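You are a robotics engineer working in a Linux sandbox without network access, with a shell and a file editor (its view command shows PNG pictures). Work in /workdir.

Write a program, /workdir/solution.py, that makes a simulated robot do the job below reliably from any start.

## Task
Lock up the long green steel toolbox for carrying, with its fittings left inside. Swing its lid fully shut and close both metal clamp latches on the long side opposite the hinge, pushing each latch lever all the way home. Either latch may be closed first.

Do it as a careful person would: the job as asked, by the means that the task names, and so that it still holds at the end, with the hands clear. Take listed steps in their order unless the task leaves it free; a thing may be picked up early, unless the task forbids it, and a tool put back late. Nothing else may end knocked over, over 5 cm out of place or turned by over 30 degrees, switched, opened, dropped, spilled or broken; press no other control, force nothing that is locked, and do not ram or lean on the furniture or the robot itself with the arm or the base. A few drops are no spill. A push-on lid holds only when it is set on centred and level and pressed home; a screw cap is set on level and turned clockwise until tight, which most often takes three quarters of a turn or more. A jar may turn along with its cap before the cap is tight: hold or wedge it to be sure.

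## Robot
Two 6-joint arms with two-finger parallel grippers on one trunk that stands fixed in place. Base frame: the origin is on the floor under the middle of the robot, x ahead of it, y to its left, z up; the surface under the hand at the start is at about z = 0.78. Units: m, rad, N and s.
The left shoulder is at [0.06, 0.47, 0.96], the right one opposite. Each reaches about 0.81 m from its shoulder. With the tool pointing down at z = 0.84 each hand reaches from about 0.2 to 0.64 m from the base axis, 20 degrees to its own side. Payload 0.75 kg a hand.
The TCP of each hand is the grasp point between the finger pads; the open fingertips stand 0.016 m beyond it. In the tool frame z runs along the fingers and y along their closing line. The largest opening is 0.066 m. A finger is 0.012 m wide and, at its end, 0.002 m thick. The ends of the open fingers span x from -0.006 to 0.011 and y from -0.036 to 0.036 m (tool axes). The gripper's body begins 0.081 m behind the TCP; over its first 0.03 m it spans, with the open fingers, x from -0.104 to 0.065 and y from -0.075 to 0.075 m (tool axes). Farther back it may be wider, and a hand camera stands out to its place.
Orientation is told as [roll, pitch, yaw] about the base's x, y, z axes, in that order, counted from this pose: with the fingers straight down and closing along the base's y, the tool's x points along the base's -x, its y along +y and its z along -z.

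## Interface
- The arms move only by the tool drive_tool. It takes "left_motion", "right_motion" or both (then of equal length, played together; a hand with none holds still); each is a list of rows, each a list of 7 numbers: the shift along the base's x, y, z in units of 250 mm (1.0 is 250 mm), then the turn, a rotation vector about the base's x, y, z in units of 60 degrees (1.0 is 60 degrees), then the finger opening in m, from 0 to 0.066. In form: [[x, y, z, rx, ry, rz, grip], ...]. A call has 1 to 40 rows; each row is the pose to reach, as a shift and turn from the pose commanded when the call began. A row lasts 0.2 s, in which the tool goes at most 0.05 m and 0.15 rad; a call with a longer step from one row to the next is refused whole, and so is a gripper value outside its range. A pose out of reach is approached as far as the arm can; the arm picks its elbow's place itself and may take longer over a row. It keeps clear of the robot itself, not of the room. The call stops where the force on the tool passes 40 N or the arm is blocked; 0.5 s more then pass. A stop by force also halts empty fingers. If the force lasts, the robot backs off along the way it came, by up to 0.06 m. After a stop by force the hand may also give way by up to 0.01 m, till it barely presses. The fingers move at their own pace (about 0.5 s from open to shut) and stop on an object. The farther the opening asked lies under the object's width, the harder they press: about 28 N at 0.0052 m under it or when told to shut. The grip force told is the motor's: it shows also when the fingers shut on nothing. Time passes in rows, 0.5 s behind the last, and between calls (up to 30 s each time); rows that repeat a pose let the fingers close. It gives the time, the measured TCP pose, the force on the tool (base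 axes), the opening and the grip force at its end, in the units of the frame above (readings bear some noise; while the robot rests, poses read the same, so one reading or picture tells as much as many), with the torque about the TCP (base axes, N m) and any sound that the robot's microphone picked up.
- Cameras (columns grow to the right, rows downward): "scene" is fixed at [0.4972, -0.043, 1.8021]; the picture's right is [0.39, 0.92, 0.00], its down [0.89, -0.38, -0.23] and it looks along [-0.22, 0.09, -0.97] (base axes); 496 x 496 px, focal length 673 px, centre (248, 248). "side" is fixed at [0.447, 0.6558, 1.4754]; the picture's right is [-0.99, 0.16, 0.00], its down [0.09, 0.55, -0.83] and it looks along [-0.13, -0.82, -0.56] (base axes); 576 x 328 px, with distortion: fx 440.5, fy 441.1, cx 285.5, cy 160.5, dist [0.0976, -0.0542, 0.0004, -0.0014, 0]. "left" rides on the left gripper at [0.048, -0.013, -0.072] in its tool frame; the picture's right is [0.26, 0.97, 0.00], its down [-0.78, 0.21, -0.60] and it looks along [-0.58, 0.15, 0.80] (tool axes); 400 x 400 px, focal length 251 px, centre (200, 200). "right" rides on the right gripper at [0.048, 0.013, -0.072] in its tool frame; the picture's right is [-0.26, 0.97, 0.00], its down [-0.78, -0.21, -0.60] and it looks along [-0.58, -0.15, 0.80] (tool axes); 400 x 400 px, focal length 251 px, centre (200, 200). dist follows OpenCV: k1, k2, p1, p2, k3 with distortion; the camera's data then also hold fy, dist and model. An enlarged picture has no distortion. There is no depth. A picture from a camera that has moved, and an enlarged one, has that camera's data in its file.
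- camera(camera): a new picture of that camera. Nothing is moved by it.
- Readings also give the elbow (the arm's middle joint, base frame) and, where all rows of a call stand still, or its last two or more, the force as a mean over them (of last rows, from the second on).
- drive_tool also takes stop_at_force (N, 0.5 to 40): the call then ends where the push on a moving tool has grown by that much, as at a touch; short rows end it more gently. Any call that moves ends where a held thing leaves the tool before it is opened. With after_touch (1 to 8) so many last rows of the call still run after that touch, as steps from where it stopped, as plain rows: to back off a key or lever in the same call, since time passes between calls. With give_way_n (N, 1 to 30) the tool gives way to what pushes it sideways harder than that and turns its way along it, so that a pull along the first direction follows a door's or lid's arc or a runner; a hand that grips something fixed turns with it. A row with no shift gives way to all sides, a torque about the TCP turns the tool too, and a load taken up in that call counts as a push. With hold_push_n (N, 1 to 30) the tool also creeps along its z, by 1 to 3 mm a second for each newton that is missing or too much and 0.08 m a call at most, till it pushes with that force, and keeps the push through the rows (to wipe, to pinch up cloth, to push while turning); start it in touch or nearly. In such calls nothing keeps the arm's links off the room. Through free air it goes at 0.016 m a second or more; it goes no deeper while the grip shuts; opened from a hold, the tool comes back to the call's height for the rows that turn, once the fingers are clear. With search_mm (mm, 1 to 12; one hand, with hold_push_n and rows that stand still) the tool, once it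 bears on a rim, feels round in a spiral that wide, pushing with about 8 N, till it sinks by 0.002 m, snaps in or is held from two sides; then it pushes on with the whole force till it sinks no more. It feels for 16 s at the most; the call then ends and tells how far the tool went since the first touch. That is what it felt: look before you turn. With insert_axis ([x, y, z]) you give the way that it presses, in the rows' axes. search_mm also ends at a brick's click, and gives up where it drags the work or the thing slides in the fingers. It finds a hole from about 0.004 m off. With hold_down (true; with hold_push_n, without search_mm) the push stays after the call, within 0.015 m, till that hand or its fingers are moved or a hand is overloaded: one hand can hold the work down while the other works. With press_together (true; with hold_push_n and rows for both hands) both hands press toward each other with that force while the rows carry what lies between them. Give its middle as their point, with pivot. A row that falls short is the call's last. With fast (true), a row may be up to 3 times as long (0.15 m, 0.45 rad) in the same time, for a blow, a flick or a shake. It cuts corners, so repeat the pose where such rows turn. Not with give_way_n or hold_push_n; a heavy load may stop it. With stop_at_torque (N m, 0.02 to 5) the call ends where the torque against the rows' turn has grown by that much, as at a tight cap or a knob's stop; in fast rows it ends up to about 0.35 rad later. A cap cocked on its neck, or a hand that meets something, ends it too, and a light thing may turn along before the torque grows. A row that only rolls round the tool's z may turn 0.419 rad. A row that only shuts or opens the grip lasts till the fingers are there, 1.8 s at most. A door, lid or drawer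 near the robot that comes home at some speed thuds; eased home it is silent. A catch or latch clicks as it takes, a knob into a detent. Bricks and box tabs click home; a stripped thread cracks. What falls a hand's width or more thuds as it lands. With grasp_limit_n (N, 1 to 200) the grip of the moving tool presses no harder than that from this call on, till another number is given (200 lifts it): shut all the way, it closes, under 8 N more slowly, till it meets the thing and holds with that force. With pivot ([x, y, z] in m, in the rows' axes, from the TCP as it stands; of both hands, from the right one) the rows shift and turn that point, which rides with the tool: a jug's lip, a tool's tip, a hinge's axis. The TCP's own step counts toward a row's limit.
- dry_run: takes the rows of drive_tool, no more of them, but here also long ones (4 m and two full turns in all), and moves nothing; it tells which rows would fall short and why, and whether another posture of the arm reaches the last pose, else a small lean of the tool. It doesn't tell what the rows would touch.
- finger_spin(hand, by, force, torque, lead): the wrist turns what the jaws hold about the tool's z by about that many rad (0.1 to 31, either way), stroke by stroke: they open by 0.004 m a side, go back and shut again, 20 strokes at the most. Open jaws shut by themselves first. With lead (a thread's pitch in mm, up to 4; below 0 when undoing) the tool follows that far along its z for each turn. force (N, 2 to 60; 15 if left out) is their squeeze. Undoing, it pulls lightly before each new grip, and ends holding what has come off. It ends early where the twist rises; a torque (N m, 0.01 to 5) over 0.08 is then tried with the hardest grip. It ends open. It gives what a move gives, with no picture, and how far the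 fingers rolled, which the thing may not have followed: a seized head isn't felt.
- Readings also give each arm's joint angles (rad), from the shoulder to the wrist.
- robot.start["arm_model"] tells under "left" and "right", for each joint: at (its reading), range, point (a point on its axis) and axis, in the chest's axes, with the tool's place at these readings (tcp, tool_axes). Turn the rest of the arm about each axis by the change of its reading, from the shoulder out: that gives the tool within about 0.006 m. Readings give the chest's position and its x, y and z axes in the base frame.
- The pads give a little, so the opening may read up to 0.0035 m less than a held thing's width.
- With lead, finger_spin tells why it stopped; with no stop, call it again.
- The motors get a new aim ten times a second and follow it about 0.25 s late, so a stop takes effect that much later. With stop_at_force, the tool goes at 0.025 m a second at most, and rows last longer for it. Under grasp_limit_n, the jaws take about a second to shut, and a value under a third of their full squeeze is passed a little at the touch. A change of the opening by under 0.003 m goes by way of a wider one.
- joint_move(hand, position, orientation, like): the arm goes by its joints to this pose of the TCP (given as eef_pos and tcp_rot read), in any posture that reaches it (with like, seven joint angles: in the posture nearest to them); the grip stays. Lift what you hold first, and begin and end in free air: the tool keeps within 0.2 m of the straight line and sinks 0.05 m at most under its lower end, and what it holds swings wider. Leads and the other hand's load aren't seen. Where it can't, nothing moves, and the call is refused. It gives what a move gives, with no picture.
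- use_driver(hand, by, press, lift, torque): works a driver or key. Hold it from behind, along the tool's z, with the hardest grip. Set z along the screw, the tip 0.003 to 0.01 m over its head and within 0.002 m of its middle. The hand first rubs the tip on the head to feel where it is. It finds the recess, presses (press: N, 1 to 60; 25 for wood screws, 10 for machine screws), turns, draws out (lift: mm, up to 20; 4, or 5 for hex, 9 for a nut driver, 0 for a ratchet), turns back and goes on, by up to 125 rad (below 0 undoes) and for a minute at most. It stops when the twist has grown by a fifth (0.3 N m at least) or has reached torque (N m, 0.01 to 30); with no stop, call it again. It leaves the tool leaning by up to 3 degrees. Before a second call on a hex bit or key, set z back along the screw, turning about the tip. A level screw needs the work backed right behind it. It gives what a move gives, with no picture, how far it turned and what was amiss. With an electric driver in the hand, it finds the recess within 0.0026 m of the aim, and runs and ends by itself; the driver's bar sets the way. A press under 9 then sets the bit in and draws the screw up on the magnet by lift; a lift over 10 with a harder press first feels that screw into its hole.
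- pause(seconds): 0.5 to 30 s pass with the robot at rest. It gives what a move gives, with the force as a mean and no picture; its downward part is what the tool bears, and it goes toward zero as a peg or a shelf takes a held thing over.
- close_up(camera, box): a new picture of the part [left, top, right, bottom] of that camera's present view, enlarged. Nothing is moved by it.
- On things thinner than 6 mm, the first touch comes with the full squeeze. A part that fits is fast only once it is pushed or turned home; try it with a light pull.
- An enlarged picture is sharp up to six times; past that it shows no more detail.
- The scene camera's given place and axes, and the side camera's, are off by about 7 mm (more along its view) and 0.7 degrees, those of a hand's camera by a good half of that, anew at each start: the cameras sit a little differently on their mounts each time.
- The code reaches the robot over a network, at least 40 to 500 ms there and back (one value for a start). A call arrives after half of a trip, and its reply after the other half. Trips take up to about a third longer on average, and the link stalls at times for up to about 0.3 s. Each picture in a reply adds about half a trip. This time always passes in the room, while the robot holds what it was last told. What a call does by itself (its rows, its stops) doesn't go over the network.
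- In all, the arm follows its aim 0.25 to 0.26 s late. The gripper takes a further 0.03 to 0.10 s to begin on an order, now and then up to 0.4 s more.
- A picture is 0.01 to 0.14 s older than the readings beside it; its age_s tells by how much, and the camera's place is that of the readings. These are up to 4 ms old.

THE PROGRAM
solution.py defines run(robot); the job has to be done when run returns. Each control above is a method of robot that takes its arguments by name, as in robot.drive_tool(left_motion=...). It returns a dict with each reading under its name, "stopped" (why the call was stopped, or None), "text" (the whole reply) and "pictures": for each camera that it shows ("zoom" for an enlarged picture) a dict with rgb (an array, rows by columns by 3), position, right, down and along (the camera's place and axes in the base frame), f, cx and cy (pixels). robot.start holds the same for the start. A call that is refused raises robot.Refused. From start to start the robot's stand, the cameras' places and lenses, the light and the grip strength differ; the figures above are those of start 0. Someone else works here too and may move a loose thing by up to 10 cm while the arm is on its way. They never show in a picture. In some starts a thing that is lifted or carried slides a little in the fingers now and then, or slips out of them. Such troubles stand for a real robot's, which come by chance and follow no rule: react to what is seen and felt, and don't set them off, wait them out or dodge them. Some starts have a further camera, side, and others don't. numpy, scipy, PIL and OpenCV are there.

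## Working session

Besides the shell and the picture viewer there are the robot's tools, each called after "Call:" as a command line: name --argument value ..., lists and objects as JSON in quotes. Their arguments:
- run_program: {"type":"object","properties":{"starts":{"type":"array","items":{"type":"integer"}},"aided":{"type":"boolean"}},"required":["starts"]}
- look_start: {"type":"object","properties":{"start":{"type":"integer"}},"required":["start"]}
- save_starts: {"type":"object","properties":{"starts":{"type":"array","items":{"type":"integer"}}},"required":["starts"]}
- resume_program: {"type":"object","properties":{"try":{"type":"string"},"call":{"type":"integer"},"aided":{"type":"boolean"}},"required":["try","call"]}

Start 0 reads:
t: 0.0
left_eef_pos: [0.2621, 0.1252, 1.1374]
left_tcp_rot: [0.011, 0.005, 0.0]
left_wrist_force: [-0.5, 1.4, -1.5]
left_torque: [0.0, -0.04, 0.0]
left_grip_width: 0.0659
left_finger_force: 0.1
left_joint angles: [1.04, 0.195, 0.0, 1.054, 0.0, 1.902, 1.04]
left_elbow: [0.1194, 0.3696, 1.2433]
right_eef_pos: [0.2823, -0.0682, 1.1366]
right_tcp_rot: [-0.011, 0.005, 0.0]
right_wrist_force: [1.0, 2.2, 2.1]
right_torque: [-0.02, 0.01, 0.0]
right_grip_width: 0.0659
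right_finger_force: 0.1
right_joint angles: [1.065, 0.51, 0.0, 0.564, 0.0, 2.082, 1.065]
right_elbow: [0.1556, -0.2977, 1.1959]
chest position: [-0.0001, -0.0001, 0.96]
chest axes: [[1.0, -0.0002, 0.0], [0.0002, 1.0, 0.0], [0.0, 0.0, 1.0]]
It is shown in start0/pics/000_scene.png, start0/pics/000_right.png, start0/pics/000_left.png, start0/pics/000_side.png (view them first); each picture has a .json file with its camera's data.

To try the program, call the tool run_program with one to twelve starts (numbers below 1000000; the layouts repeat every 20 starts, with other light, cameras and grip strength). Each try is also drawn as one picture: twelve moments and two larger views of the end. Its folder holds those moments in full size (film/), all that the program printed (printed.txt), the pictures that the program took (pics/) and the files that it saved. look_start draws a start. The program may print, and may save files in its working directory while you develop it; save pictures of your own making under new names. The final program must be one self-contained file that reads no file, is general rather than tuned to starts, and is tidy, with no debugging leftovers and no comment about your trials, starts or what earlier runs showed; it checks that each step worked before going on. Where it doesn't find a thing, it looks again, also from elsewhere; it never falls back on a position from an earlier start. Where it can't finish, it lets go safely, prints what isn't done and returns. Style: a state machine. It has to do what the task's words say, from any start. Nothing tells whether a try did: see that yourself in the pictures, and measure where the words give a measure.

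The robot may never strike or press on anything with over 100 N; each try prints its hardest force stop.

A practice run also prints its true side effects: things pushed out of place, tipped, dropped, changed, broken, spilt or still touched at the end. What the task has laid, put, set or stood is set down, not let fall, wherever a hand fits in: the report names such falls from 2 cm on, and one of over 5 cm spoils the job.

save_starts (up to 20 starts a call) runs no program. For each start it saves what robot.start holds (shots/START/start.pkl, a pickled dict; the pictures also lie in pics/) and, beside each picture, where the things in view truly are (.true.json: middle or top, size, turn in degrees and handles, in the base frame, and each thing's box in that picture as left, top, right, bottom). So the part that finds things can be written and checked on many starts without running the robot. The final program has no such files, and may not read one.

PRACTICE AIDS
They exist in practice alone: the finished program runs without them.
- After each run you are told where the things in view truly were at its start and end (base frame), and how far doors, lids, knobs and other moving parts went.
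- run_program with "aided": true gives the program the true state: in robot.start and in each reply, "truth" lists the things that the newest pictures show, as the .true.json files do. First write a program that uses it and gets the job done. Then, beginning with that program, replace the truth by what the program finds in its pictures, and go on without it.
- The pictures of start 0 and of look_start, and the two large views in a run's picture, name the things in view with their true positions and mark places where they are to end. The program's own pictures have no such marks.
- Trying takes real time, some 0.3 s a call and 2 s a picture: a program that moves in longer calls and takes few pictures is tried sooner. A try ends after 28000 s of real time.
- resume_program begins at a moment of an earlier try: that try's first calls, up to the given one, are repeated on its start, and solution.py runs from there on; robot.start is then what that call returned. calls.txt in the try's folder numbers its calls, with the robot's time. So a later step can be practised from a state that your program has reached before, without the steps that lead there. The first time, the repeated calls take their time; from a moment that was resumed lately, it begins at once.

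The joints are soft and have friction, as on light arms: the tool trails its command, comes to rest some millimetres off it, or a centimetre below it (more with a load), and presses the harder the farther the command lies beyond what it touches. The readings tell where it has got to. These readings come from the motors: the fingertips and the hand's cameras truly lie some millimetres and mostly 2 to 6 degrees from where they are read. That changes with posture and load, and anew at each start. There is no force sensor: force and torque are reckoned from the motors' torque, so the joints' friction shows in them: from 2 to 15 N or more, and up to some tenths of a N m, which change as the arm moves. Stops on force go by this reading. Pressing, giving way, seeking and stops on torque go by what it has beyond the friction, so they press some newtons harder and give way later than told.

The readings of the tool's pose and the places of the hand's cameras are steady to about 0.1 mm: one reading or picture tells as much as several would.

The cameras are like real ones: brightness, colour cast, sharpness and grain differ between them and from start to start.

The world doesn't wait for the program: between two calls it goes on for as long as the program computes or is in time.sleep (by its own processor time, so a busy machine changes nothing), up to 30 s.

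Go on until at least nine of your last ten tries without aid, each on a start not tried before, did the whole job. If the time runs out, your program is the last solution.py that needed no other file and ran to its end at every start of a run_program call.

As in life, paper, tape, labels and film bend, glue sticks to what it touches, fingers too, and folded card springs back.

```bash
cd /workdir; ls -laR . | head -50; cat start0/pics/*.json
```

```text
.:
total 16
drwxr-xr-x  4 agent agent 4096 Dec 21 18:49 .
drwxr-xr-x 22 root  root  4096 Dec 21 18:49 ..
drwxr-xr-x  2 agent agent 4096 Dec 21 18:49 pics
drwxr-xr-x  3 agent agent 4096 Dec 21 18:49 start0

./pics:
total 8
drwxr-xr-x 2 agent agent 4096 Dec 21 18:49 .
drwxr-xr-x 4 agent agent 4096 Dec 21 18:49 ..

./start0:
total 12
drwxr-xr-x 3 agent agent 4096 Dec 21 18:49 .
drwxr-xr-x 4 agent agent 4096 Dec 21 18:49 ..
drwxr-xr-x 2 agent agent 4096 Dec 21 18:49 pics

./start0/pics:
total 1104
drwxr-xr-x 2 agent agent   4096 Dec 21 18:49 .
drwxr-xr-x 3 agent agent   4096 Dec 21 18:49 ..
-rw-r--r-- 1 agent agent    195 Jan  1  1970 000_left.json
-rw-r--r-- 1 agent agent 247114 Jan  1  1970 000_left.png
-rw-r--r-- 1 agent agent    201 Jan  1  1970 000_right.json
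-rw-r--r-- 1 agent agent 227751 Jan  1  1970 000_right.png
-rw-r--r-- 1 agent agent    196 Jan  1  1970 000_scene.json
-rw-r--r-- 1 agent agent 352394 Jan  1  1970 000_scene.png
-rw-r--r-- 1 agent agent    274 Jan  1  1970 000_side.json
-rw-r--r-- 1 agent agent 269696 Jan  1  1970 000_side.png
{"position": [0.2143, 0.1127, 1.21], "right": [-0.2542, 0.9671, 0.0094], "down": [0.7788, 0.1989, 0.595], "along": [0.5735, 0.1586, -0.8037], "f": 251.1, "cx": 200.0, "cy": 200.0, "age_s": 0.093}{"position": [0.2345, -0.0545, 1.2093], "right": [0.2573, 0.9662, -0.0124], "down": [0.7787, -0.1997, 0.5949], "along": [0.5723, -0.1627, -0.8038], "f": 251.1, "cx": 200.0, "cy": 200.0, "age_s": 0.095}{"position": [0.4972, -0.043, 1.8021], "right": [0.3937, 0.9192, 0.0], "down": [0.8936, -0.3828, -0.2345], "along": [-0.2155, 0.0923, -0.9721], "f": 672.8, "cx": 248.0, "cy": 248.0, "age_s": 0.11}{"position": [0.447, 0.6558, 1.4754], "right": [-0.9875, 0.1576, 0.0], "down": [0.0875, 0.548, -0.8319], "along": [-0.1311, -0.8215, -0.555], "f": 440.5, "cx": 285.5, "cy": 160.5, "fy": 441.1, "dist": [0.0976, -0.0542, 0.0004, -0.0014, 0], "model": "radial", "age_s": 0.093}
```

View /workdir/start0/pics/000_scene.png

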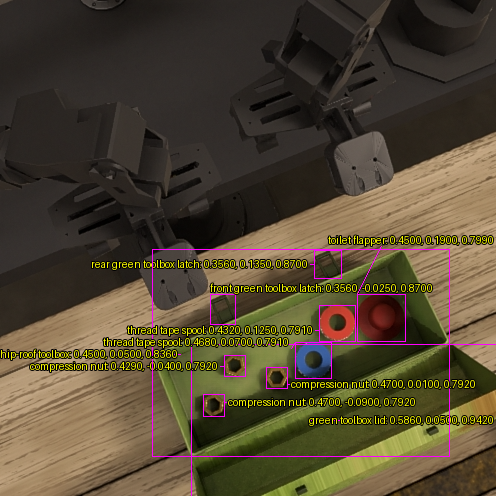

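View /workdir/start0/pics/000_side.png

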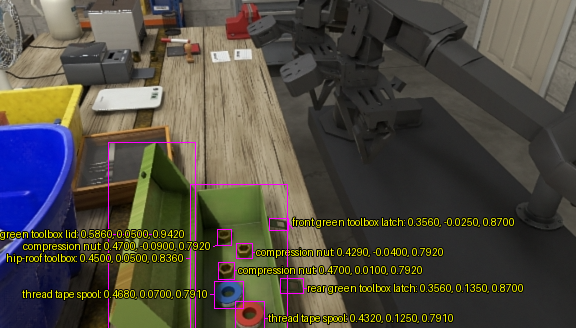

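View /workdir/start0/pics/000_left.png

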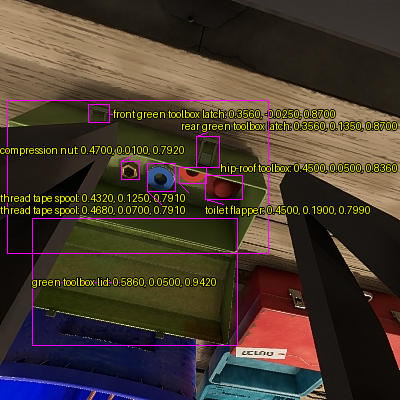

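View /workdir/start0/pics/000_right.png

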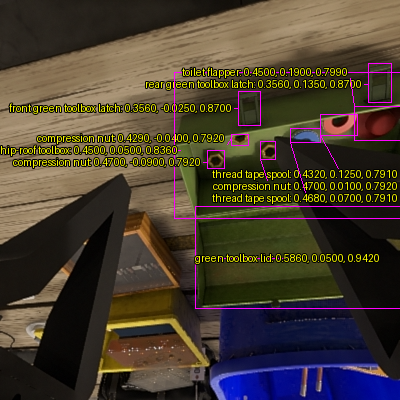

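Call:
save_starts --starts '[0,1,2,3,4,5,6,7,8,9,10,11,12,13,14,15,16,17,18,19]'

```text
shots/0: start.pkl, pics/000_scene.true.json, pics/000_right.true.json, pics/000_left.true.json, pics/000_side.true.json
shots/1: start.pkl, pics/000_scene.true.json, pics/000_right.true.json, pics/000_left.true.json, pics/000_side.true.json
shots/2: start.pkl, pics/000_scene.true.json, pics/000_right.true.json, pics/000_left.true.json, pics/000_side.true.json
shots/3: start.pkl, pics/000_scene.true.json, pics/000_right.true.json, pics/000_left.true.json, pics/000_side.true.json
shots/4: start.pkl, pics/000_scene.true.json, pics/000_right.true.json, pics/000_left.true.json, pics/000_side.true.json
shots/5: start.pkl, pics/000_scene.true.json, pics/000_right.true.json, pics/000_left.true.json, pics/000_side.true.json
shots/6: start.pkl, pics/000_scene.true.json, pics/000_right.true.json, pics/000_left.true.json, pics/000_side.true.json
shots/7: start.pkl, pics/000_scene.true.json, pics/000_right.true.json, pics/000_left.true.json, pics/000_side.true.json
shots/8: start.pkl, pics/000_scene.true.json, pics/000_right.true.json, pics/000_left.true.json, pics/000_side.true.json
shots/9: start.pkl, pics/000_scene.true.json, pics/000_right.true.json, pics/000_left.true.json, pics/000_side.true.json
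shots/10: start.pkl, pics/000_scene.true.json, pics/000_right.true.json, pics/000_left.true.json, pics/000_side.true.json
shots/11: start.pkl, pics/000_scene.true.json, pics/000_right.true.json, pics/000_left.true.json, pics/000_side.true.json
shots/12: start.pkl, pics/000_scene.true.json, pics/000_right.true.json, pics/000_left.true.json, pics/000_side.true.json
shots/13: start.pkl, pics/000_scene.true.json, pics/000_right.true.json, pics/000_left.true.json, pics/000_side.true.json
shots/14: start.pkl, pics/000_scene.true.json, pics/000_right.true.json, pics/000_left.true.json, pics/000_side.true.json
shots/15: start.pkl, pics/000_scene.true.json, pics/000_right.true.json, pics/000_left.true.json, pics/000_side.true.json
shots/16: start.pkl, pics/000_scene.true.json, pics/000_right.true.json, pics/000_left.true.json, pics/000_side.true.json
shots/17: start.pkl, pics/000_scene.true.json, pics/000_right.true.json, pics/000_left.true.json, pics/000_side.true.json
shots/18: start.pkl, pics/000_scene.true.json, pics/000_right.true.json, pics/000_left.true.json, pics/000_side.true.json
shots/19: start.pkl, pics/000_scene.true.json, pics/000_right.true.json, pics/000_left.true.json, pics/000_side.true.json
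```

```bash
cd /workdir; ls -R shots | head -40; cat shots/0/pics/*scene.true.json; nproc; free -g; python3 -c "import cv2, scipy, numpy; print(cv2.__version__, scipy.__version__, numpy.__version__)"; pip list 2>/dev/null
```

```text
shots:
0
1
10
11
12
13
14
15
16
17
18
19
2
3
4
5
6
7
8
9

shots/0:
pics
start.pkl

shots/0/pics:
000_left.json
000_left.png
000_left.true.json
000_right.json
000_right.png
000_right.true.json
000_scene.json
000_scene.png
000_scene.true.json
000_side.json
000_side.png
000_side.true.json

{"time_s": 0.0, "things": [{"name": "green toolbox lid", "centre": [0.586, 0.05, 0.942], "handles": [[0.599, 0.05, 1.015]], "moves": "turns", "axis": [0.0, 1.0, 0.0], "pivot": [0.522, 0.05, 0.892], "now": 115.0, "shut_open": [0.0, 115.0], "box": [191, 344, 496, 496]}, {"name": "front green toolbox latch", "centre": [0.356, -0.025, 0.87], "handles": [[0.341, -0.025, 0.862]], "moves": "turns", "axis": [0.0, -1.0, 0.0], "pivot": [0.373, -0.025, 0.876], "now": 110.0, "shut_open": [0.0, 110.0], "box": [210, 294, 235, 324]}, {"name": "rear green toolbox latch", "centre": [0.356, 0.135, 0.87], "handles": [[0.341, 0.135, 0.862]], "moves": "turns", "axis": [0.0, -1.0, 0.0], "pivot": [0.373, 0.135, 0.876], "now": 110.0, "shut_open": [0.0, 110.0], "box": [314, 250, 341, 278]}, {"name": "compression nut", "centre": [0.429, -0.04, 0.792], "size": [0.032, 0.028, 0.016], "yaw": 19.0, "tilt": 0, "foot_top_z": [0.784, 0.8], "box": [224, 355, 245, 376]}, {"name": "hip-roof toolbox", "centre": [0.45, 0.05, 0.836], "size": [0.142, 0.374, 0.112], "yaw": 0.0, "tilt": 0, "foot_top_z": [0.78, 0.892], "box": [152, 249, 449, 456]}, {"name": "compression nut", "centre": [0.47, -0.09, 0.792], "size": [0.032, 0.028, 0.016], "yaw": -1.0, "tilt": 0, "foot_top_z": [0.784, 0.8], "box": [203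, 394, 224, 416]}, {"name": "thread tape spool", "centre": [0.432, 0.125, 0.791], "size": [0.052, 0.049, 0.015], "yaw": -1.0, "tilt": 0, "foot_top_z": [0.784, 0.799], "box": [319, 305, 355, 341]}, {"name": "compression nut", "centre": [0.47, 0.01, 0.792], "size": [0.032, 0.028, 0.016], "yaw": 39.0, "tilt": 0, "foot_top_z": [0.784, 0.8], "box": [266, 367, 287, 388]}, {"name": "toilet flapper", "centre": [0.45, 0.19, 0.799], "size": [0.072, 0.072, 0.03], "yaw": -1.0, "tilt": 0, "foot_top_z": [0.784, 0.814], "box": [357, 294, 405, 341]}, {"name": "thread tape spool", "centre": [0.468, 0.07, 0.791], "size": [0.052, 0.049, 0.015], "yaw": -1.0, "tilt": 0, "foot_top_z": [0.784, 0.799], "box": [295, 342, 331, 378]}]}2
               total        used        free      shared  buff/cache   available
Mem:               3           0           3           0           0           3
Swap:              0           0           0
4.12.0 1.16.1 2.3.5
```

```bash
cd /workdir; cat > tab.py <<'E'
import json,pickle,glob,numpy as np
for s in range(20):
    st=pickle.load(open(f'shots/{s}/start.pkl','rb'))
    T={}
    for f in glob.glob(f'shots/{s}/pics/*.true.json'):
        for t in json.load(open(f))['things']:
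            T[t['name']]=t
    print(s,list(st['pictures']), np.round(st['left_eef_pos'],3),np.round(st['right_eef_pos'],3))
    for k,t in T.items():
        if 'toolbox' in k:
            print('   ',k,{a:b for a,b in t.items() if a not in('name','box','moves','tilt')})
    print('   ',[k for k in T if 'toolbox' not in k])
st=pickle.load(open(f'shots/0/start.pkl','rb'))
for k,v in st.items():
    if k!='pictures': print(k,v)
E
python3 tab.py
```

```text
0 ['scene', 'right', 'left', 'side'] [0.262 0.125 1.137] [ 0.282 -0.068  1.137]
    green toolbox lid {'centre': [0.586, 0.05, 0.942], 'handles': [[0.599, 0.05, 1.015]], 'axis': [0.0, 1.0, 0.0], 'pivot': [0.522, 0.05, 0.892], 'now': 115.0, 'shut_open': [0.0, 115.0]}
    front green toolbox latch {'centre': [0.356, -0.025, 0.87], 'handles': [[0.341, -0.025, 0.862]], 'axis': [0.0, -1.0, 0.0], 'pivot': [0.373, -0.025, 0.876], 'now': 110.0, 'shut_open': [0.0, 110.0]}
    rear green toolbox latch {'centre': [0.356, 0.135, 0.87], 'handles': [[0.341, 0.135, 0.862]], 'axis': [0.0, -1.0, 0.0], 'pivot': [0.373, 0.135, 0.876], 'now': 110.0, 'shut_open': [0.0, 110.0]}
    hip-roof toolbox {'centre': [0.45, 0.05, 0.836], 'size': [0.142, 0.374, 0.112], 'yaw': 0.0, 'foot_top_z': [0.78, 0.892]}
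    ['compression nut', 'thread tape spool', 'toilet flapper']
1 ['scene', 'right', 'left', 'side'] [0.284 0.058 1.136] [ 0.305 -0.179  1.137]
    green toolbox lid {'centre': [0.586, -0.05, 0.942], 'handles': [[0.599, -0.05, 1.015]], 'axis': [0.0, 1.0, 0.0], 'pivot': [0.522, -0.05, 0.892], 'now': 115.0, 'shut_open': [0.0, 115.0]}
    front green toolbox latch {'centre': [0.356, -0.125, 0.87], 'handles': [[0.341, -0.125, 0.862]], 'axis': [0.0, -1.0, 0.0], 'pivot': [0.373, -0.125, 0.876], 'now': 110.0, 'shut_open': [0.0, 110.0]}
    rear green toolbox latch {'centre': [0.356, 0.035, 0.87], 'handles': [[0.341, 0.035, 0.862]], 'axis': [0.0, -1.0, 0.0], 'pivot': [0.373, 0.035, 0.876], 'now': 110.0, 'shut_open': [0.0, 110.0]}
    hip-roof toolbox {'centre': [0.45, -0.05, 0.836], 'size': [0.142, 0.374, 0.112], 'yaw': 0.0, 'foot_top_z': [0.78, 0.892]}
    ['compression nut', 'thread tape spool', 'toilet flapper']
2 ['scene', 'right', 'left', 'side'] [0.266 0.117 1.136] [ 0.27  -0.106  1.137]
    green toolbox lid {'centre': [0.586, 0.0, 0.942], 'handles': [[0.599, 0.0, 1.015]], 'axis': [0.0, 1.0, 0.0], 'pivot': [0.522, 0.0, 0.892], 'now': 115.0, 'shut_open': [0.0, 115.0]}
    front green toolbox latch {'centre': [0.356, -0.075, 0.87], 'handles': [[0.341, -0.075, 0.862]], 'axis': [0.0, -1.0, 0.0], 'pivot': [0.373, -0.075, 0.876], 'now': 110.0, 'shut_open': [0.0, 110.0]}
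    rear green toolbox latch {'centre': [0.356, 0.085, 0.87], 'handles': [[0.341, 0.085, 0.862]], 'axis': [0.0, -1.0, 0.0], 'pivot': [0.373, 0.085, 0.876], 'now': 110.0, 'shut_open': [0.0, 110.0]}
    hip-roof toolbox {'centre': [0.45, 0.0, 0.836], 'size': [0.142, 0.374, 0.112], 'yaw': 0.0, 'foot_top_z': [0.78, 0.892]}
    ['compression nut', 'thread tape spool', 'toilet flapper']
3 ['scene', 'right', 'left', 'side'] [0.263 0.124 1.137] [ 0.284 -0.062  1.136]
    green toolbox lid {'centre': [0.586, 0.05, 0.942], 'handles': [[0.599, 0.05, 1.015]], 'axis': [0.0, 1.0, 0.0], 'pivot': [0.522, 0.05, 0.892], 'now': 115.0, 'shut_open': [0.0, 115.0]}
    front green toolbox latch {'centre': [0.356, -0.025, 0.87], 'handles': [[0.341, -0.025, 0.862]], 'axis': [0.0, -1.0, 0.0], 'pivot': [0.373, -0.025, 0.876], 'now': 110.0, 'shut_open': [0.0, 110.0]}
    rear green toolbox latch {'centre': [0.356, 0.135, 0.87], 'handles': [[0.341, 0.135, 0.862]], 'axis': [0.0, -1.0, 0.0], 'pivot': [0.373, 0.135, 0.876], 'now': 110.0, 'shut_open': [0.0, 110.0]}
    hip-roof toolbox {'centre': [0.45, 0.05, 0.836], 'size': [0.142, 0.374, 0.112], 'yaw': 0.0, 'foot_top_z': [0.78, 0.892]}
    ['compression nut', 'thread tape spool', 'toilet flapper']
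4 ['scene', 'right', 'left', 'side'] [0.277 0.088 1.136] [ 0.301 -0.187  1.138]
    green toolbox lid {'centre': [0.586, -0.05, 0.942], 'handles': [[0.599, -0.05, 1.015]], 'axis': [0.0, 1.0, 0.0], 'pivot': [0.522, -0.05, 0.892], 'now': 115.0, 'shut_open': [0.0, 115.0]}
    front green toolbox latch {'centre': [0.356, -0.125, 0.87], 'handles': [[0.341, -0.125, 0.862]], 'axis': [0.0, -1.0, 0.0], 'pivot': [0.373, -0.125, 0.876], 'now': 110.0, 'shut_open': [0.0, 110.0]}
    rear green toolbox latch {'centre': [0.356, 0.035, 0.87], 'handles': [[0.341, 0.035, 0.862]], 'axis': [0.0, -1.0, 0.0], 'pivot': [0.373, 0.035, 0.876], 'now': 110.0, 'shut_open': [0.0, 110.0]}
    hip-roof toolbox {'centre': [0.45, -0.05, 0.836], 'size': [0.142, 0.374, 0.112], 'yaw': 0.0, 'foot_top_z': [0.78, 0.892]}
    ['compression nut', 'thread tape spool', 'toilet flapper']
5 ['scene', 'right', 'left', 'side'] [0.258 0.133 1.137] [ 0.261 -0.126  1.137]
    green toolbox lid {'centre': [0.586, 0.0, 0.942], 'handles': [[0.599, 0.0, 1.015]], 'axis': [0.0, 1.0, 0.0], 'pivot': [0.522, 0.0, 0.892], 'now': 115.0, 'shut_open': [0.0, 115.0]}
    front green toolbox latch {'centre': [0.356, -0.075, 0.87], 'handles': [[0.341, -0.075, 0.862]], 'axis': [0.0, -1.0, 0.0], 'pivot': [0.373, -0.075, 0.876], 'now': 110.0, 'shut_open': [0.0, 110.0]}
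    rear green toolbox latch {'centre': [0.356, 0.085, 0.87], 'handles': [[0.341, 0.085, 0.862]], 'axis': [0.0, -1.0, 0.0], 'pivot': [0.373, 0.085, 0.876], 'now': 110.0, 'shut_open': [0.0, 110.0]}
    hip-roof toolbox {'centre': [0.45, 0.0, 0.836], 'size': [0.142, 0.374, 0.112], 'yaw': 0.0, 'foot_top_z': [0.78, 0.892]}
    ['compression nut', 'thread tape spool', 'toilet flapper']
6 ['scene', 'right', 'left', 'side'] [0.312 0.167 1.137] [ 0.283 -0.065  1.136]
    green toolbox lid {'centre': [0.586, 0.05, 0.942], 'handles': [[0.599, 0.05, 1.015]], 'axis': [0.0, 1.0, 0.0], 'pivot': [0.522, 0.05, 0.892], 'now': 115.0, 'shut_open': [0.0, 115.0]}
    front green toolbox latch {'centre': [0.356, -0.025, 0.87], 'handles': [[0.341, -0.025, 0.862]], 'axis': [0.0, -1.0, 0.0], 'pivot': [0.373, -0.025, 0.876], 'now': 110.0, 'shut_open': [0.0, 110.0]}
    rear green toolbox latch {'centre': [0.356, 0.135, 0.87], 'handles': [[0.341, 0.135, 0.862]], 'axis': [0.0, -1.0, 0.0], 'pivot': [0.373, 0.135, 0.876], 'now': 110.0, 'shut_open': [0.0, 110.0]}
    hip-roof toolbox {'centre': [0.45, 0.05, 0.836], 'size': [0.142, 0.374, 0.112], 'yaw': 0.0, 'foot_top_z': [0.78, 0.892]}
    ['thread tape spool', 'compression nut', 'toilet flapper']
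7 ['scene', 'right', 'left', 'side'] [0.281 0.072 1.136] [ 0.301 -0.187  1.138]
    green toolbox lid {'centre': [0.586, -0.05, 0.942], 'handles': [[0.599, -0.05, 1.015]], 'axis': [0.0, 1.0, 0.0], 'pivot': [0.522, -0.05, 0.892], 'now': 115.0, 'shut_open': [0.0, 115.0]}
    front green toolbox latch {'centre': [0.356, -0.125, 0.87], 'handles': [[0.341, -0.125, 0.862]], 'axis': [0.0, -1.0, 0.0], 'pivot': [0.373, -0.125, 0.876], 'now': 110.0, 'shut_open': [0.0, 110.0]}
    rear green toolbox latch {'centre': [0.356, 0.035, 0.87], 'handles': [[0.341, 0.035, 0.862]], 'axis': [0.0, -1.0, 0.0], 'pivot': [0.373, 0.035, 0.876], 'now': 110.0, 'shut_open': [0.0, 110.0]}
    hip-roof toolbox {'centre': [0.45, -0.05, 0.836], 'size': [0.142, 0.374, 0.112], 'yaw': 0.0, 'foot_top_z': [0.78, 0.892]}
    ['compression nut', 'thread tape spool', 'toilet flapper']
8 ['scene', 'right', 'left', 'side'] [0.277 0.088 1.136] [ 0.267 -0.115  1.137]
    green toolbox lid {'centre': [0.586, 0.0, 0.942], 'handles': [[0.599, 0.0, 1.015]], 'axis': [0.0, 1.0, 0.0], 'pivot': [0.522, 0.0, 0.892], 'now': 115.0, 'shut_open': [0.0, 115.0]}
    front green toolbox latch {'centre': [0.356, -0.075, 0.87], 'handles': [[0.341, -0.075, 0.862]], 'axis': [0.0, -1.0, 0.0], 'pivot': [0.373, -0.075, 0.876], 'now': 110.0, 'shut_open': [0.0, 110.0]}
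    rear green toolbox latch {'centre': [0.356, 0.085, 0.87], 'handles': [[0.341, 0.085, 0.862]], 'axis': [0.0, -1.0, 0.0], 'pivot': [0.373, 0.085, 0.876], 'now': 110.0, 'shut_open': [0.0, 110.0]}
    hip-roof toolbox {'centre': [0.45, 0.0, 0.836], 'size': [0.142, 0.374, 0.112], 'yaw': 0.0, 'foot_top_z': [0.78, 0.892]}
    ['thread tape spool', 'compression nut', 'toilet flapper']
9 ['scene', 'right', 'left', 'side'] [0.296 0.196 1.137] [ 0.278 -0.083  1.137]
    green toolbox lid {'centre': [0.586, 0.05, 0.942], 'handles': [[0.599, 0.05, 1.015]], 'axis': [0.0, 1.0, 0.0], 'pivot': [0.522, 0.05, 0.892], 'now': 115.0, 'shut_open': [0.0, 115.0]}
    front green toolbox latch {'centre': [0.356, -0.025, 0.87], 'handles': [[0.341, -0.025, 0.862]], 'axis': [0.0, -1.0, 0.0], 'pivot': [0.373, -0.025, 0.876], 'now': 110.0, 'shut_open': [0.0, 110.0]}
    rear green toolbox latch {'centre': [0.356, 0.135, 0.87], 'handles': [[0.341, 0.135, 0.862]], 'axis': [0.0, -1.0, 0.0], 'pivot': [0.373, 0.135, 0.876], 'now': 110.0, 'shut_open': [0.0, 110.0]}
    hip-roof toolbox {'centre': [0.45, 0.05, 0.836], 'size': [0.142, 0.374, 0.112], 'yaw': 0.0, 'foot_top_z': [0.78, 0.892]}
    ['toilet flapper', 'thread tape spool', 'compression nut']
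10 ['scene', 'right', 'left', 'side'] [0.284 0.062 1.136] [ 0.298 -0.19   1.138]
    green toolbox lid {'centre': [0.586, -0.05, 0.942], 'handles': [[0.599, -0.05, 1.015]], 'axis': [0.0, 1.0, 0.0], 'pivot': [0.522, -0.05, 0.892], 'now': 115.0, 'shut_open': [0.0, 115.0]}
    front green toolbox latch {'centre': [0.356, -0.125, 0.87], 'handles': [[0.341, -0.125, 0.862]], 'axis': [0.0, -1.0, 0.0], 'pivot': [0.373, -0.125, 0.876], 'now': 110.0, 'shut_open': [0.0, 110.0]}
    rear green toolbox latch {'centre': [0.356, 0.035, 0.87], 'handles': [[0.341, 0.035, 0.862]], 'axis': [0.0, -1.0, 0.0], 'pivot': [0.373, 0.035, 0.876], 'now': 110.0, 'shut_open': [0.0, 110.0]}
    hip-roof toolbox {'centre': [0.45, -0.05, 0.836], 'size': [0.142, 0.374, 0.112], 'yaw': 0.0, 'foot_top_z': [0.78, 0.892]}
    ['thread tape spool', 'compression nut', 'toilet flapper']
11 ['scene', 'right', 'left', 'side'] [0.256 0.136 1.137] [ 0.277 -0.085  1.136]
    green toolbox lid {'centre': [0.586, 0.0, 0.942], 'handles': [[0.599, 0.0, 1.015]], 'axis': [0.0, 1.0, 0.0], 'pivot': [0.522, 0.0, 0.892], 'now': 115.0, 'shut_open': [0.0, 115.0]}
    front green toolbox latch {'centre': [0.356, -0.075, 0.87], 'handles': [[0.341, -0.075, 0.862]], 'axis': [0.0, -1.0, 0.0], 'pivot': [0.373, -0.075, 0.876], 'now': 110.0, 'shut_open': [0.0, 110.0]}
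    rear green toolbox latch {'centre': [0.356, 0.085, 0.87], 'handles': [[0.341, 0.085, 0.862]], 'axis': [0.0, -1.0, 0.0], 'pivot': [0.373, 0.085, 0.876], 'now': 110.0, 'shut_open': [0.0, 110.0]}
    hip-roof toolbox {'centre': [0.45, 0.0, 0.836], 'size': [0.142, 0.374, 0.112], 'yaw': 0.0, 'foot_top_z': [0.78, 0.892]}
    ['compression nut', 'thread tape spool', 'toilet flapper']
12 ['scene', 'right', 'left', 'side'] [0.284 0.064 1.136] [ 0.304 -0.182  1.162]
    green toolbox lid {'centre': [0.586, -0.05, 0.942], 'handles': [[0.599, -0.05, 1.015]], 'axis': [0.0, 1.0, 0.0], 'pivot': [0.522, -0.05, 0.892], 'now': 115.0, 'shut_open': [0.0, 115.0]}
    front green toolbox latch {'centre': [0.356, -0.125, 0.87], 'handles': [[0.341, -0.125, 0.862]], 'axis': [0.0, -1.0, 0.0], 'pivot': [0.373, -0.125, 0.876], 'now': 110.0, 'shut_open': [0.0, 110.0]}
    rear green toolbox latch {'centre': [0.356, 0.035, 0.87], 'handles': [[0.341, 0.035, 0.862]], 'axis': [0.0, -1.0, 0.0], 'pivot': [0.373, 0.035, 0.876], 'now': 110.0, 'shut_open': [0.0, 110.0]}
    hip-roof toolbox {'centre': [0.45, -0.05, 0.836], 'size': [0.142, 0.374, 0.112], 'yaw': 0.0, 'foot_top_z': [0.78, 0.892]}
    ['thread tape spool', 'toilet flapper', 'compression nut']
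13 ['scene', 'right', 'left', 'side'] [0.264 0.122 1.137] [ 0.268 -0.11   1.137]
    green toolbox lid {'centre': [0.586, 0.0, 0.942], 'handles': [[0.599, 0.0, 1.015]], 'axis': [0.0, 1.0, 0.0], 'pivot': [0.522, 0.0, 0.892], 'now': 115.0, 'shut_open': [0.0, 115.0]}
    front green toolbox latch {'centre': [0.356, -0.075, 0.87], 'handles': [[0.341, -0.075, 0.862]], 'axis': [0.0, -1.0, 0.0], 'pivot': [0.373, -0.075, 0.876], 'now': 110.0, 'shut_open': [0.0, 110.0]}
    rear green toolbox latch {'centre': [0.356, 0.085, 0.87], 'handles': [[0.341, 0.085, 0.862]], 'axis': [0.0, -1.0, 0.0], 'pivot': [0.373, 0.085, 0.876], 'now': 110.0, 'shut_open': [0.0, 110.0]}
    hip-roof toolbox {'centre': [0.45, 0.0, 0.836], 'size': [0.142, 0.374, 0.112], 'yaw': 0.0, 'foot_top_z': [0.78, 0.892]}
    ['compression nut', 'thread tape spool', 'toilet flapper']
14 ['scene', 'right', 'left', 'side'] [0.272 0.102 1.137] [ 0.306 -0.18   1.166]
    green toolbox lid {'centre': [0.586, -0.05, 0.942], 'handles': [[0.599, -0.05, 1.015]], 'axis': [0.0, 1.0, 0.0], 'pivot': [0.522, -0.05, 0.892], 'now': 115.0, 'shut_open': [0.0, 115.0]}
    front green toolbox latch {'centre': [0.356, -0.125, 0.87], 'handles': [[0.341, -0.125, 0.862]], 'axis': [0.0, -1.0, 0.0], 'pivot': [0.373, -0.125, 0.876], 'now': 110.0, 'shut_open': [0.0, 110.0]}
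    rear green toolbox latch {'centre': [0.356, 0.035, 0.87], 'handles': [[0.341, 0.035, 0.862]], 'axis': [0.0, -1.0, 0.0], 'pivot': [0.373, 0.035, 0.876], 'now': 110.0, 'shut_open': [0.0, 110.0]}
    hip-roof toolbox {'centre': [0.45, -0.05, 0.836], 'size': [0.142, 0.374, 0.112], 'yaw': 0.0, 'foot_top_z': [0.78, 0.892]}
    ['toilet flapper', 'thread tape spool', 'compression nut']
15 ['scene', 'right', 'left', 'side'] [0.26  0.129 1.137] [ 0.263 -0.122  1.158]
    green toolbox lid {'centre': [0.586, 0.0, 0.942], 'handles': [[0.599, 0.0, 1.015]], 'axis': [0.0, 1.0, 0.0], 'pivot': [0.522, 0.0, 0.892], 'now': 115.0, 'shut_open': [0.0, 115.0]}
    front green toolbox latch {'centre': [0.356, -0.075, 0.87], 'handles': [[0.341, -0.075, 0.862]], 'axis': [0.0, -1.0, 0.0], 'pivot': [0.373, -0.075, 0.876], 'now': 110.0, 'shut_open': [0.0, 110.0]}
    rear green toolbox latch {'centre': [0.356, 0.085, 0.87], 'handles': [[0.341, 0.085, 0.862]], 'axis': [0.0, -1.0, 0.0], 'pivot': [0.373, 0.085, 0.876], 'now': 110.0, 'shut_open': [0.0, 110.0]}
    hip-roof toolbox {'centre': [0.45, 0.0, 0.836], 'size': [0.142, 0.374, 0.112], 'yaw': 0.0, 'foot_top_z': [0.78, 0.892]}
    ['thread tape spool', 'toilet flapper', 'compression nut']
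16 ['scene', 'right', 'left', 'side'] [0.283 0.065 1.136] [ 0.294 -0.198  1.164]
    green toolbox lid {'centre': [0.586, -0.05, 0.942], 'handles': [[0.599, -0.05, 1.015]], 'axis': [0.0, 1.0, 0.0], 'pivot': [0.522, -0.05, 0.892], 'now': 115.0, 'shut_open': [0.0, 115.0]}
    front green toolbox latch {'centre': [0.356, -0.125, 0.87], 'handles': [[0.341, -0.125, 0.862]], 'axis': [0.0, -1.0, 0.0], 'pivot': [0.373, -0.125, 0.876], 'now': 110.0, 'shut_open': [0.0, 110.0]}
    rear green toolbox latch {'centre': [0.356, 0.035, 0.87], 'handles': [[0.341, 0.035, 0.862]], 'axis': [0.0, -1.0, 0.0], 'pivot': [0.373, 0.035, 0.876], 'now': 110.0, 'shut_open': [0.0, 110.0]}
    hip-roof toolbox {'centre': [0.45, -0.05, 0.836], 'size': [0.142, 0.374, 0.112], 'yaw': 0.0, 'foot_top_z': [0.78, 0.892]}
    ['thread tape spool', 'toilet flapper', 'compression nut']
17 ['scene', 'right', 'left', 'side'] [0.274 0.096 1.136] [ 0.269 -0.108  1.137]
    green toolbox lid {'centre': [0.586, 0.0, 0.942], 'handles': [[0.599, 0.0, 1.015]], 'axis': [0.0, 1.0, 0.0], 'pivot': [0.522, 0.0, 0.892], 'now': 115.0, 'shut_open': [0.0, 115.0]}
    front green toolbox latch {'centre': [0.356, -0.075, 0.87], 'handles': [[0.341, -0.075, 0.862]], 'axis': [0.0, -1.0, 0.0], 'pivot': [0.373, -0.075, 0.876], 'now': 110.0, 'shut_open': [0.0, 110.0]}
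    rear green toolbox latch {'centre': [0.356, 0.085, 0.87], 'handles': [[0.341, 0.085, 0.862]], 'axis': [0.0, -1.0, 0.0], 'pivot': [0.373, 0.085, 0.876], 'now': 110.0, 'shut_open': [0.0, 110.0]}
    hip-roof toolbox {'centre': [0.45, 0.0, 0.836], 'size': [0.142, 0.374, 0.112], 'yaw': 0.0, 'foot_top_z': [0.78, 0.892]}
    ['compression nut', 'thread tape spool', 'toilet flapper']
18 ['scene', 'right', 'left', 'side'] [0.271 0.105 1.137] [ 0.27  -0.104  1.136]
    green toolbox lid {'centre': [0.586, 0.0, 0.942], 'handles': [[0.599, 0.0, 1.015]], 'axis': [0.0, 1.0, 0.0], 'pivot': [0.522, 0.0, 0.892], 'now': 115.0, 'shut_open': [0.0, 115.0]}
    front green toolbox latch {'centre': [0.356, -0.075, 0.87], 'handles': [[0.341, -0.075, 0.862]], 'axis': [0.0, -1.0, 0.0], 'pivot': [0.373, -0.075, 0.876], 'now': 110.0, 'shut_open': [0.0, 110.0]}
    rear green toolbox latch {'centre': [0.356, 0.085, 0.87], 'handles': [[0.341, 0.085, 0.862]], 'axis': [0.0, -1.0, 0.0], 'pivot': [0.373, 0.085, 0.876], 'now': 110.0, 'shut_open': [0.0, 110.0]}
    hip-roof toolbox {'centre': [0.45, 0.0, 0.836], 'size': [0.142, 0.374, 0.112], 'yaw': 0.0, 'foot_top_z': [0.78, 0.892]}
    ['thread tape spool', 'toilet flapper', 'compression nut']
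19 ['scene', 'right', 'left', 'side'] [0.27  0.107 1.137] [ 0.278 -0.084  1.137]
    green toolbox lid {'centre': [0.586, 0.0, 0.942], 'handles': [[0.599, 0.0, 1.015]], 'axis': [0.0, 1.0, 0.0], 'pivot': [0.522, 0.0, 0.892], 'now': 115.0, 'shut_open': [0.0, 115.0]}
    front green toolbox latch {'centre': [0.356, -0.075, 0.87], 'handles': [[0.341, -0.075, 0.862]], 'axis': [0.0, -1.0, 0.0], 'pivot': [0.373, -0.075, 0.876], 'now': 110.0, 'shut_open': [0.0, 110.0]}
    rear green toolbox latch {'centre': [0.356, 0.085, 0.87], 'handles': [[0.341, 0.085, 0.862]], 'axis': [0.0, -1.0, 0.0], 'pivot': [0.373, 0.085, 0.876], 'now': 110.0, 'shut_open': [0.0, 110.0]}
    hip-roof toolbox {'centre': [0.45, 0.0, 0.836], 'size': [0.142, 0.374, 0.112], 'yaw': 0.0, 'foot_top_z': [0.78, 0.892]}
    ['compression nut', 'thread tape spool', 'toilet flapper']
stopped None
text t: 0.0
left_eef_pos: [0.2621, 0.1252, 1.1374]
left_tcp_rot: [0.011, 0.005, 0.0]
left_wrist_force: [-0.5, 1.4, -1.5]
left_torque: [0.0, -0.04, 0.0]
left_grip_width: 0.0659
left_finger_force: 0.1
left_joint angles: [1.04, 0.195, 0.0, 1.054, 0.0, 1.902, 1.04]
left_elbow: [0.1194, 0.3696, 1.2433]
right_eef_pos: [0.2823, -0.0682, 1.1366]
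right_tcp_rot: [-0.011, 0.005, 0.0]
right_wrist_force: [1.0, 2.2, 2.1]
right_torque: [-0.02, 0.01, 0.0]
right_grip_width: 0.0659
right_finger_force: 0.1
right_joint angles: [1.065, 0.51, 0.0, 0.564, 0.0, 2.082, 1.065]
right_elbow: [0.1556, -0.2977, 1.1959]
chest position: [-0.0001, -0.0001, 0.96]
chest axes: [[1.0, -0.0002, 0.0], [0.0002, 1.0, 0.0], [0.0, 0.0, 1.0]]
t 0.0
left_eef_pos [0.2621, 0.1252, 1.1374]
left_tcp_rot [0.011, 0.005, 0.0]
left_wrist_force [-0.5, 1.4, -1.5]
left_torque [0.0, -0.04, 0.0]
left_grip_width 0.0659
left_finger_force 0.1
left_joint angles [1.04, 0.195, 0.0, 1.054, 0.0, 1.902, 1.04]
left_elbow [0.1194, 0.3696, 1.2433]
right_eef_pos [0.2823, -0.0682, 1.1366]
right_tcp_rot [-0.011, 0.005, 0.0]
right_wrist_force [1.0, 2.2, 2.1]
right_torque [-0.02, 0.01, 0.0]
right_grip_width 0.0659
right_finger_force 0.1
right_joint angles [1.065, 0.51, 0.0, 0.564, 0.0, 2.082, 1.065]
right_elbow [0.1556, -0.2977, 1.1959]
chest position [-0.0001, -0.0001, 0.96]
chest axes [[1.0, -0.0002, 0.0], [0.0002, 1.0, 0.0], [0.0, 0.0, 1.0]]
arm_model {'left': {'at': [1.04074, 0.19635, 0.0, 1.05453, -0.00035, 1.90206, 1.03969], 'range': [[-3.05433, 3.05433], [-1.81514, 1.22173], [0.0, 0.0], [0.03491, 3.10669], [-3.05433, 3.05433], [-1.8326, 2.19911], [-3.05433, 3.05433]], 'point': [[0.06, 0.47, -0.048], [0.06, 0.47, 0.0], [0.06, 0.47, 0.0], [0.1191, 0.3691, 0.2826], [0.2151, 0.2053, 0.3455], [0.2631, 0.1234, 0.377], [0.2626, 0.1245, 0.2722]], 'axis': [[0.0, 0.0, -1.0], [0.8627, 0.5056, 0.0], [0.0, 0.0, 0.0], [0.8627, 0.5056, 0.0], [-0.48, 0.819, -0.3145], [0.8627, 0.5057, 0.0003], [0.0054, -0.0099, 0.9999]], 'slides': [False, False, False, False, False, False, False], 'tcp': [0.2621, 0.1254, 0.1772], 'tool_axes': [[-1.0, 0.0001, 0.0047], [0.0001, 1.0, 0.0099], [-0.0046, 0.0099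, -0.9999]]}, 'right': {'at': [1.06517, 0.50894, 0.0, 0.56339, 0.00052, 2.08131, 1.0643], 'range': [[-3.05433, 3.05433], [-1.81514, 1.22173], [0.0, 0.0], [0.03491, 3.10669], [-3.05433, 3.05433], [-1.8326, 2.19911], [-3.05433, 3.05433]], 'point': [[0.06, -0.47, -0.0481], [0.06, -0.47, 0.0], [0.06, -0.47, 0.0], [0.156, -0.2966, 0.233], [0.2411, -0.143, 0.3286], [0.2836, -0.0661, 0.3764], [0.283, -0.0672, 0.2717]], 'axis': [[0.0, 0.0, 1.0], [-0.8749, 0.4844, 0.0], [0.0, 0.0, 0.0], [-0.8749, 0.4844, 0.0], [0.4255, 0.7684, 0.4781], [-0.875, 0.4842, 0.0004], [-0.0062, -0.0103, -0.9999]], 'slides': [False, False, False, False, False, False, False], 'tcp': [0.2825, -0.0682, 0.1767], 'tool_axes': [[-1.0, -0.0002, 0.0054], [-0.0003, 0.9999, -0.0103], [-0.0054, -0.0103, -0.9999]]}}
```

```bash
cd /workdir; cat > mont.py <<'E'
import sys,cv2,numpy as np
def mont(files,out,cols,scale=1.0):
    ims=[cv2.imread(f) if isinstance(f,str) else f for f in files]
    h=max(i.shape[0] for i in ims); w=max(i.shape[1] for i in ims)
    rows=(len(ims)+cols-1)//cols
    M=np.zeros((rows*h,cols*w,3),np.uint8)
    for k,i in enumerate(ims):
        M[k//cols*h:k//cols*h+i.shape[0],k%cols*w:k%cols*w+i.shape[1]]=i
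    if scale!=1: M=cv2.resize(M,None,fx=scale,fy=scale,interpolation=cv2.INTER_AREA if scale<1 else cv2.INTER_CUBIC)
    cv2.imwrite(out,M)
if __name__=='__main__':
    mont(sys.argv[4:],sys.argv[1],int(sys.argv[2]),float(sys.argv[3]))
E
mkdir -p v; python3 mont.py v/scene.png 5 0.75 $(for i in $(seq 0 19); do echo shots/$i/pics/000_scene.png; done);  python3 mont.py v/side.png 4 0.8 $(for i in $(seq 0 19); do echo shots/$i/pics/000_side.png; done); python3 mont.py v/left.png 5 0.9 $(for i in $(seq 0 19); do echo shots/$i/pics/000_left.png; done)
```

```text
(no output)
```

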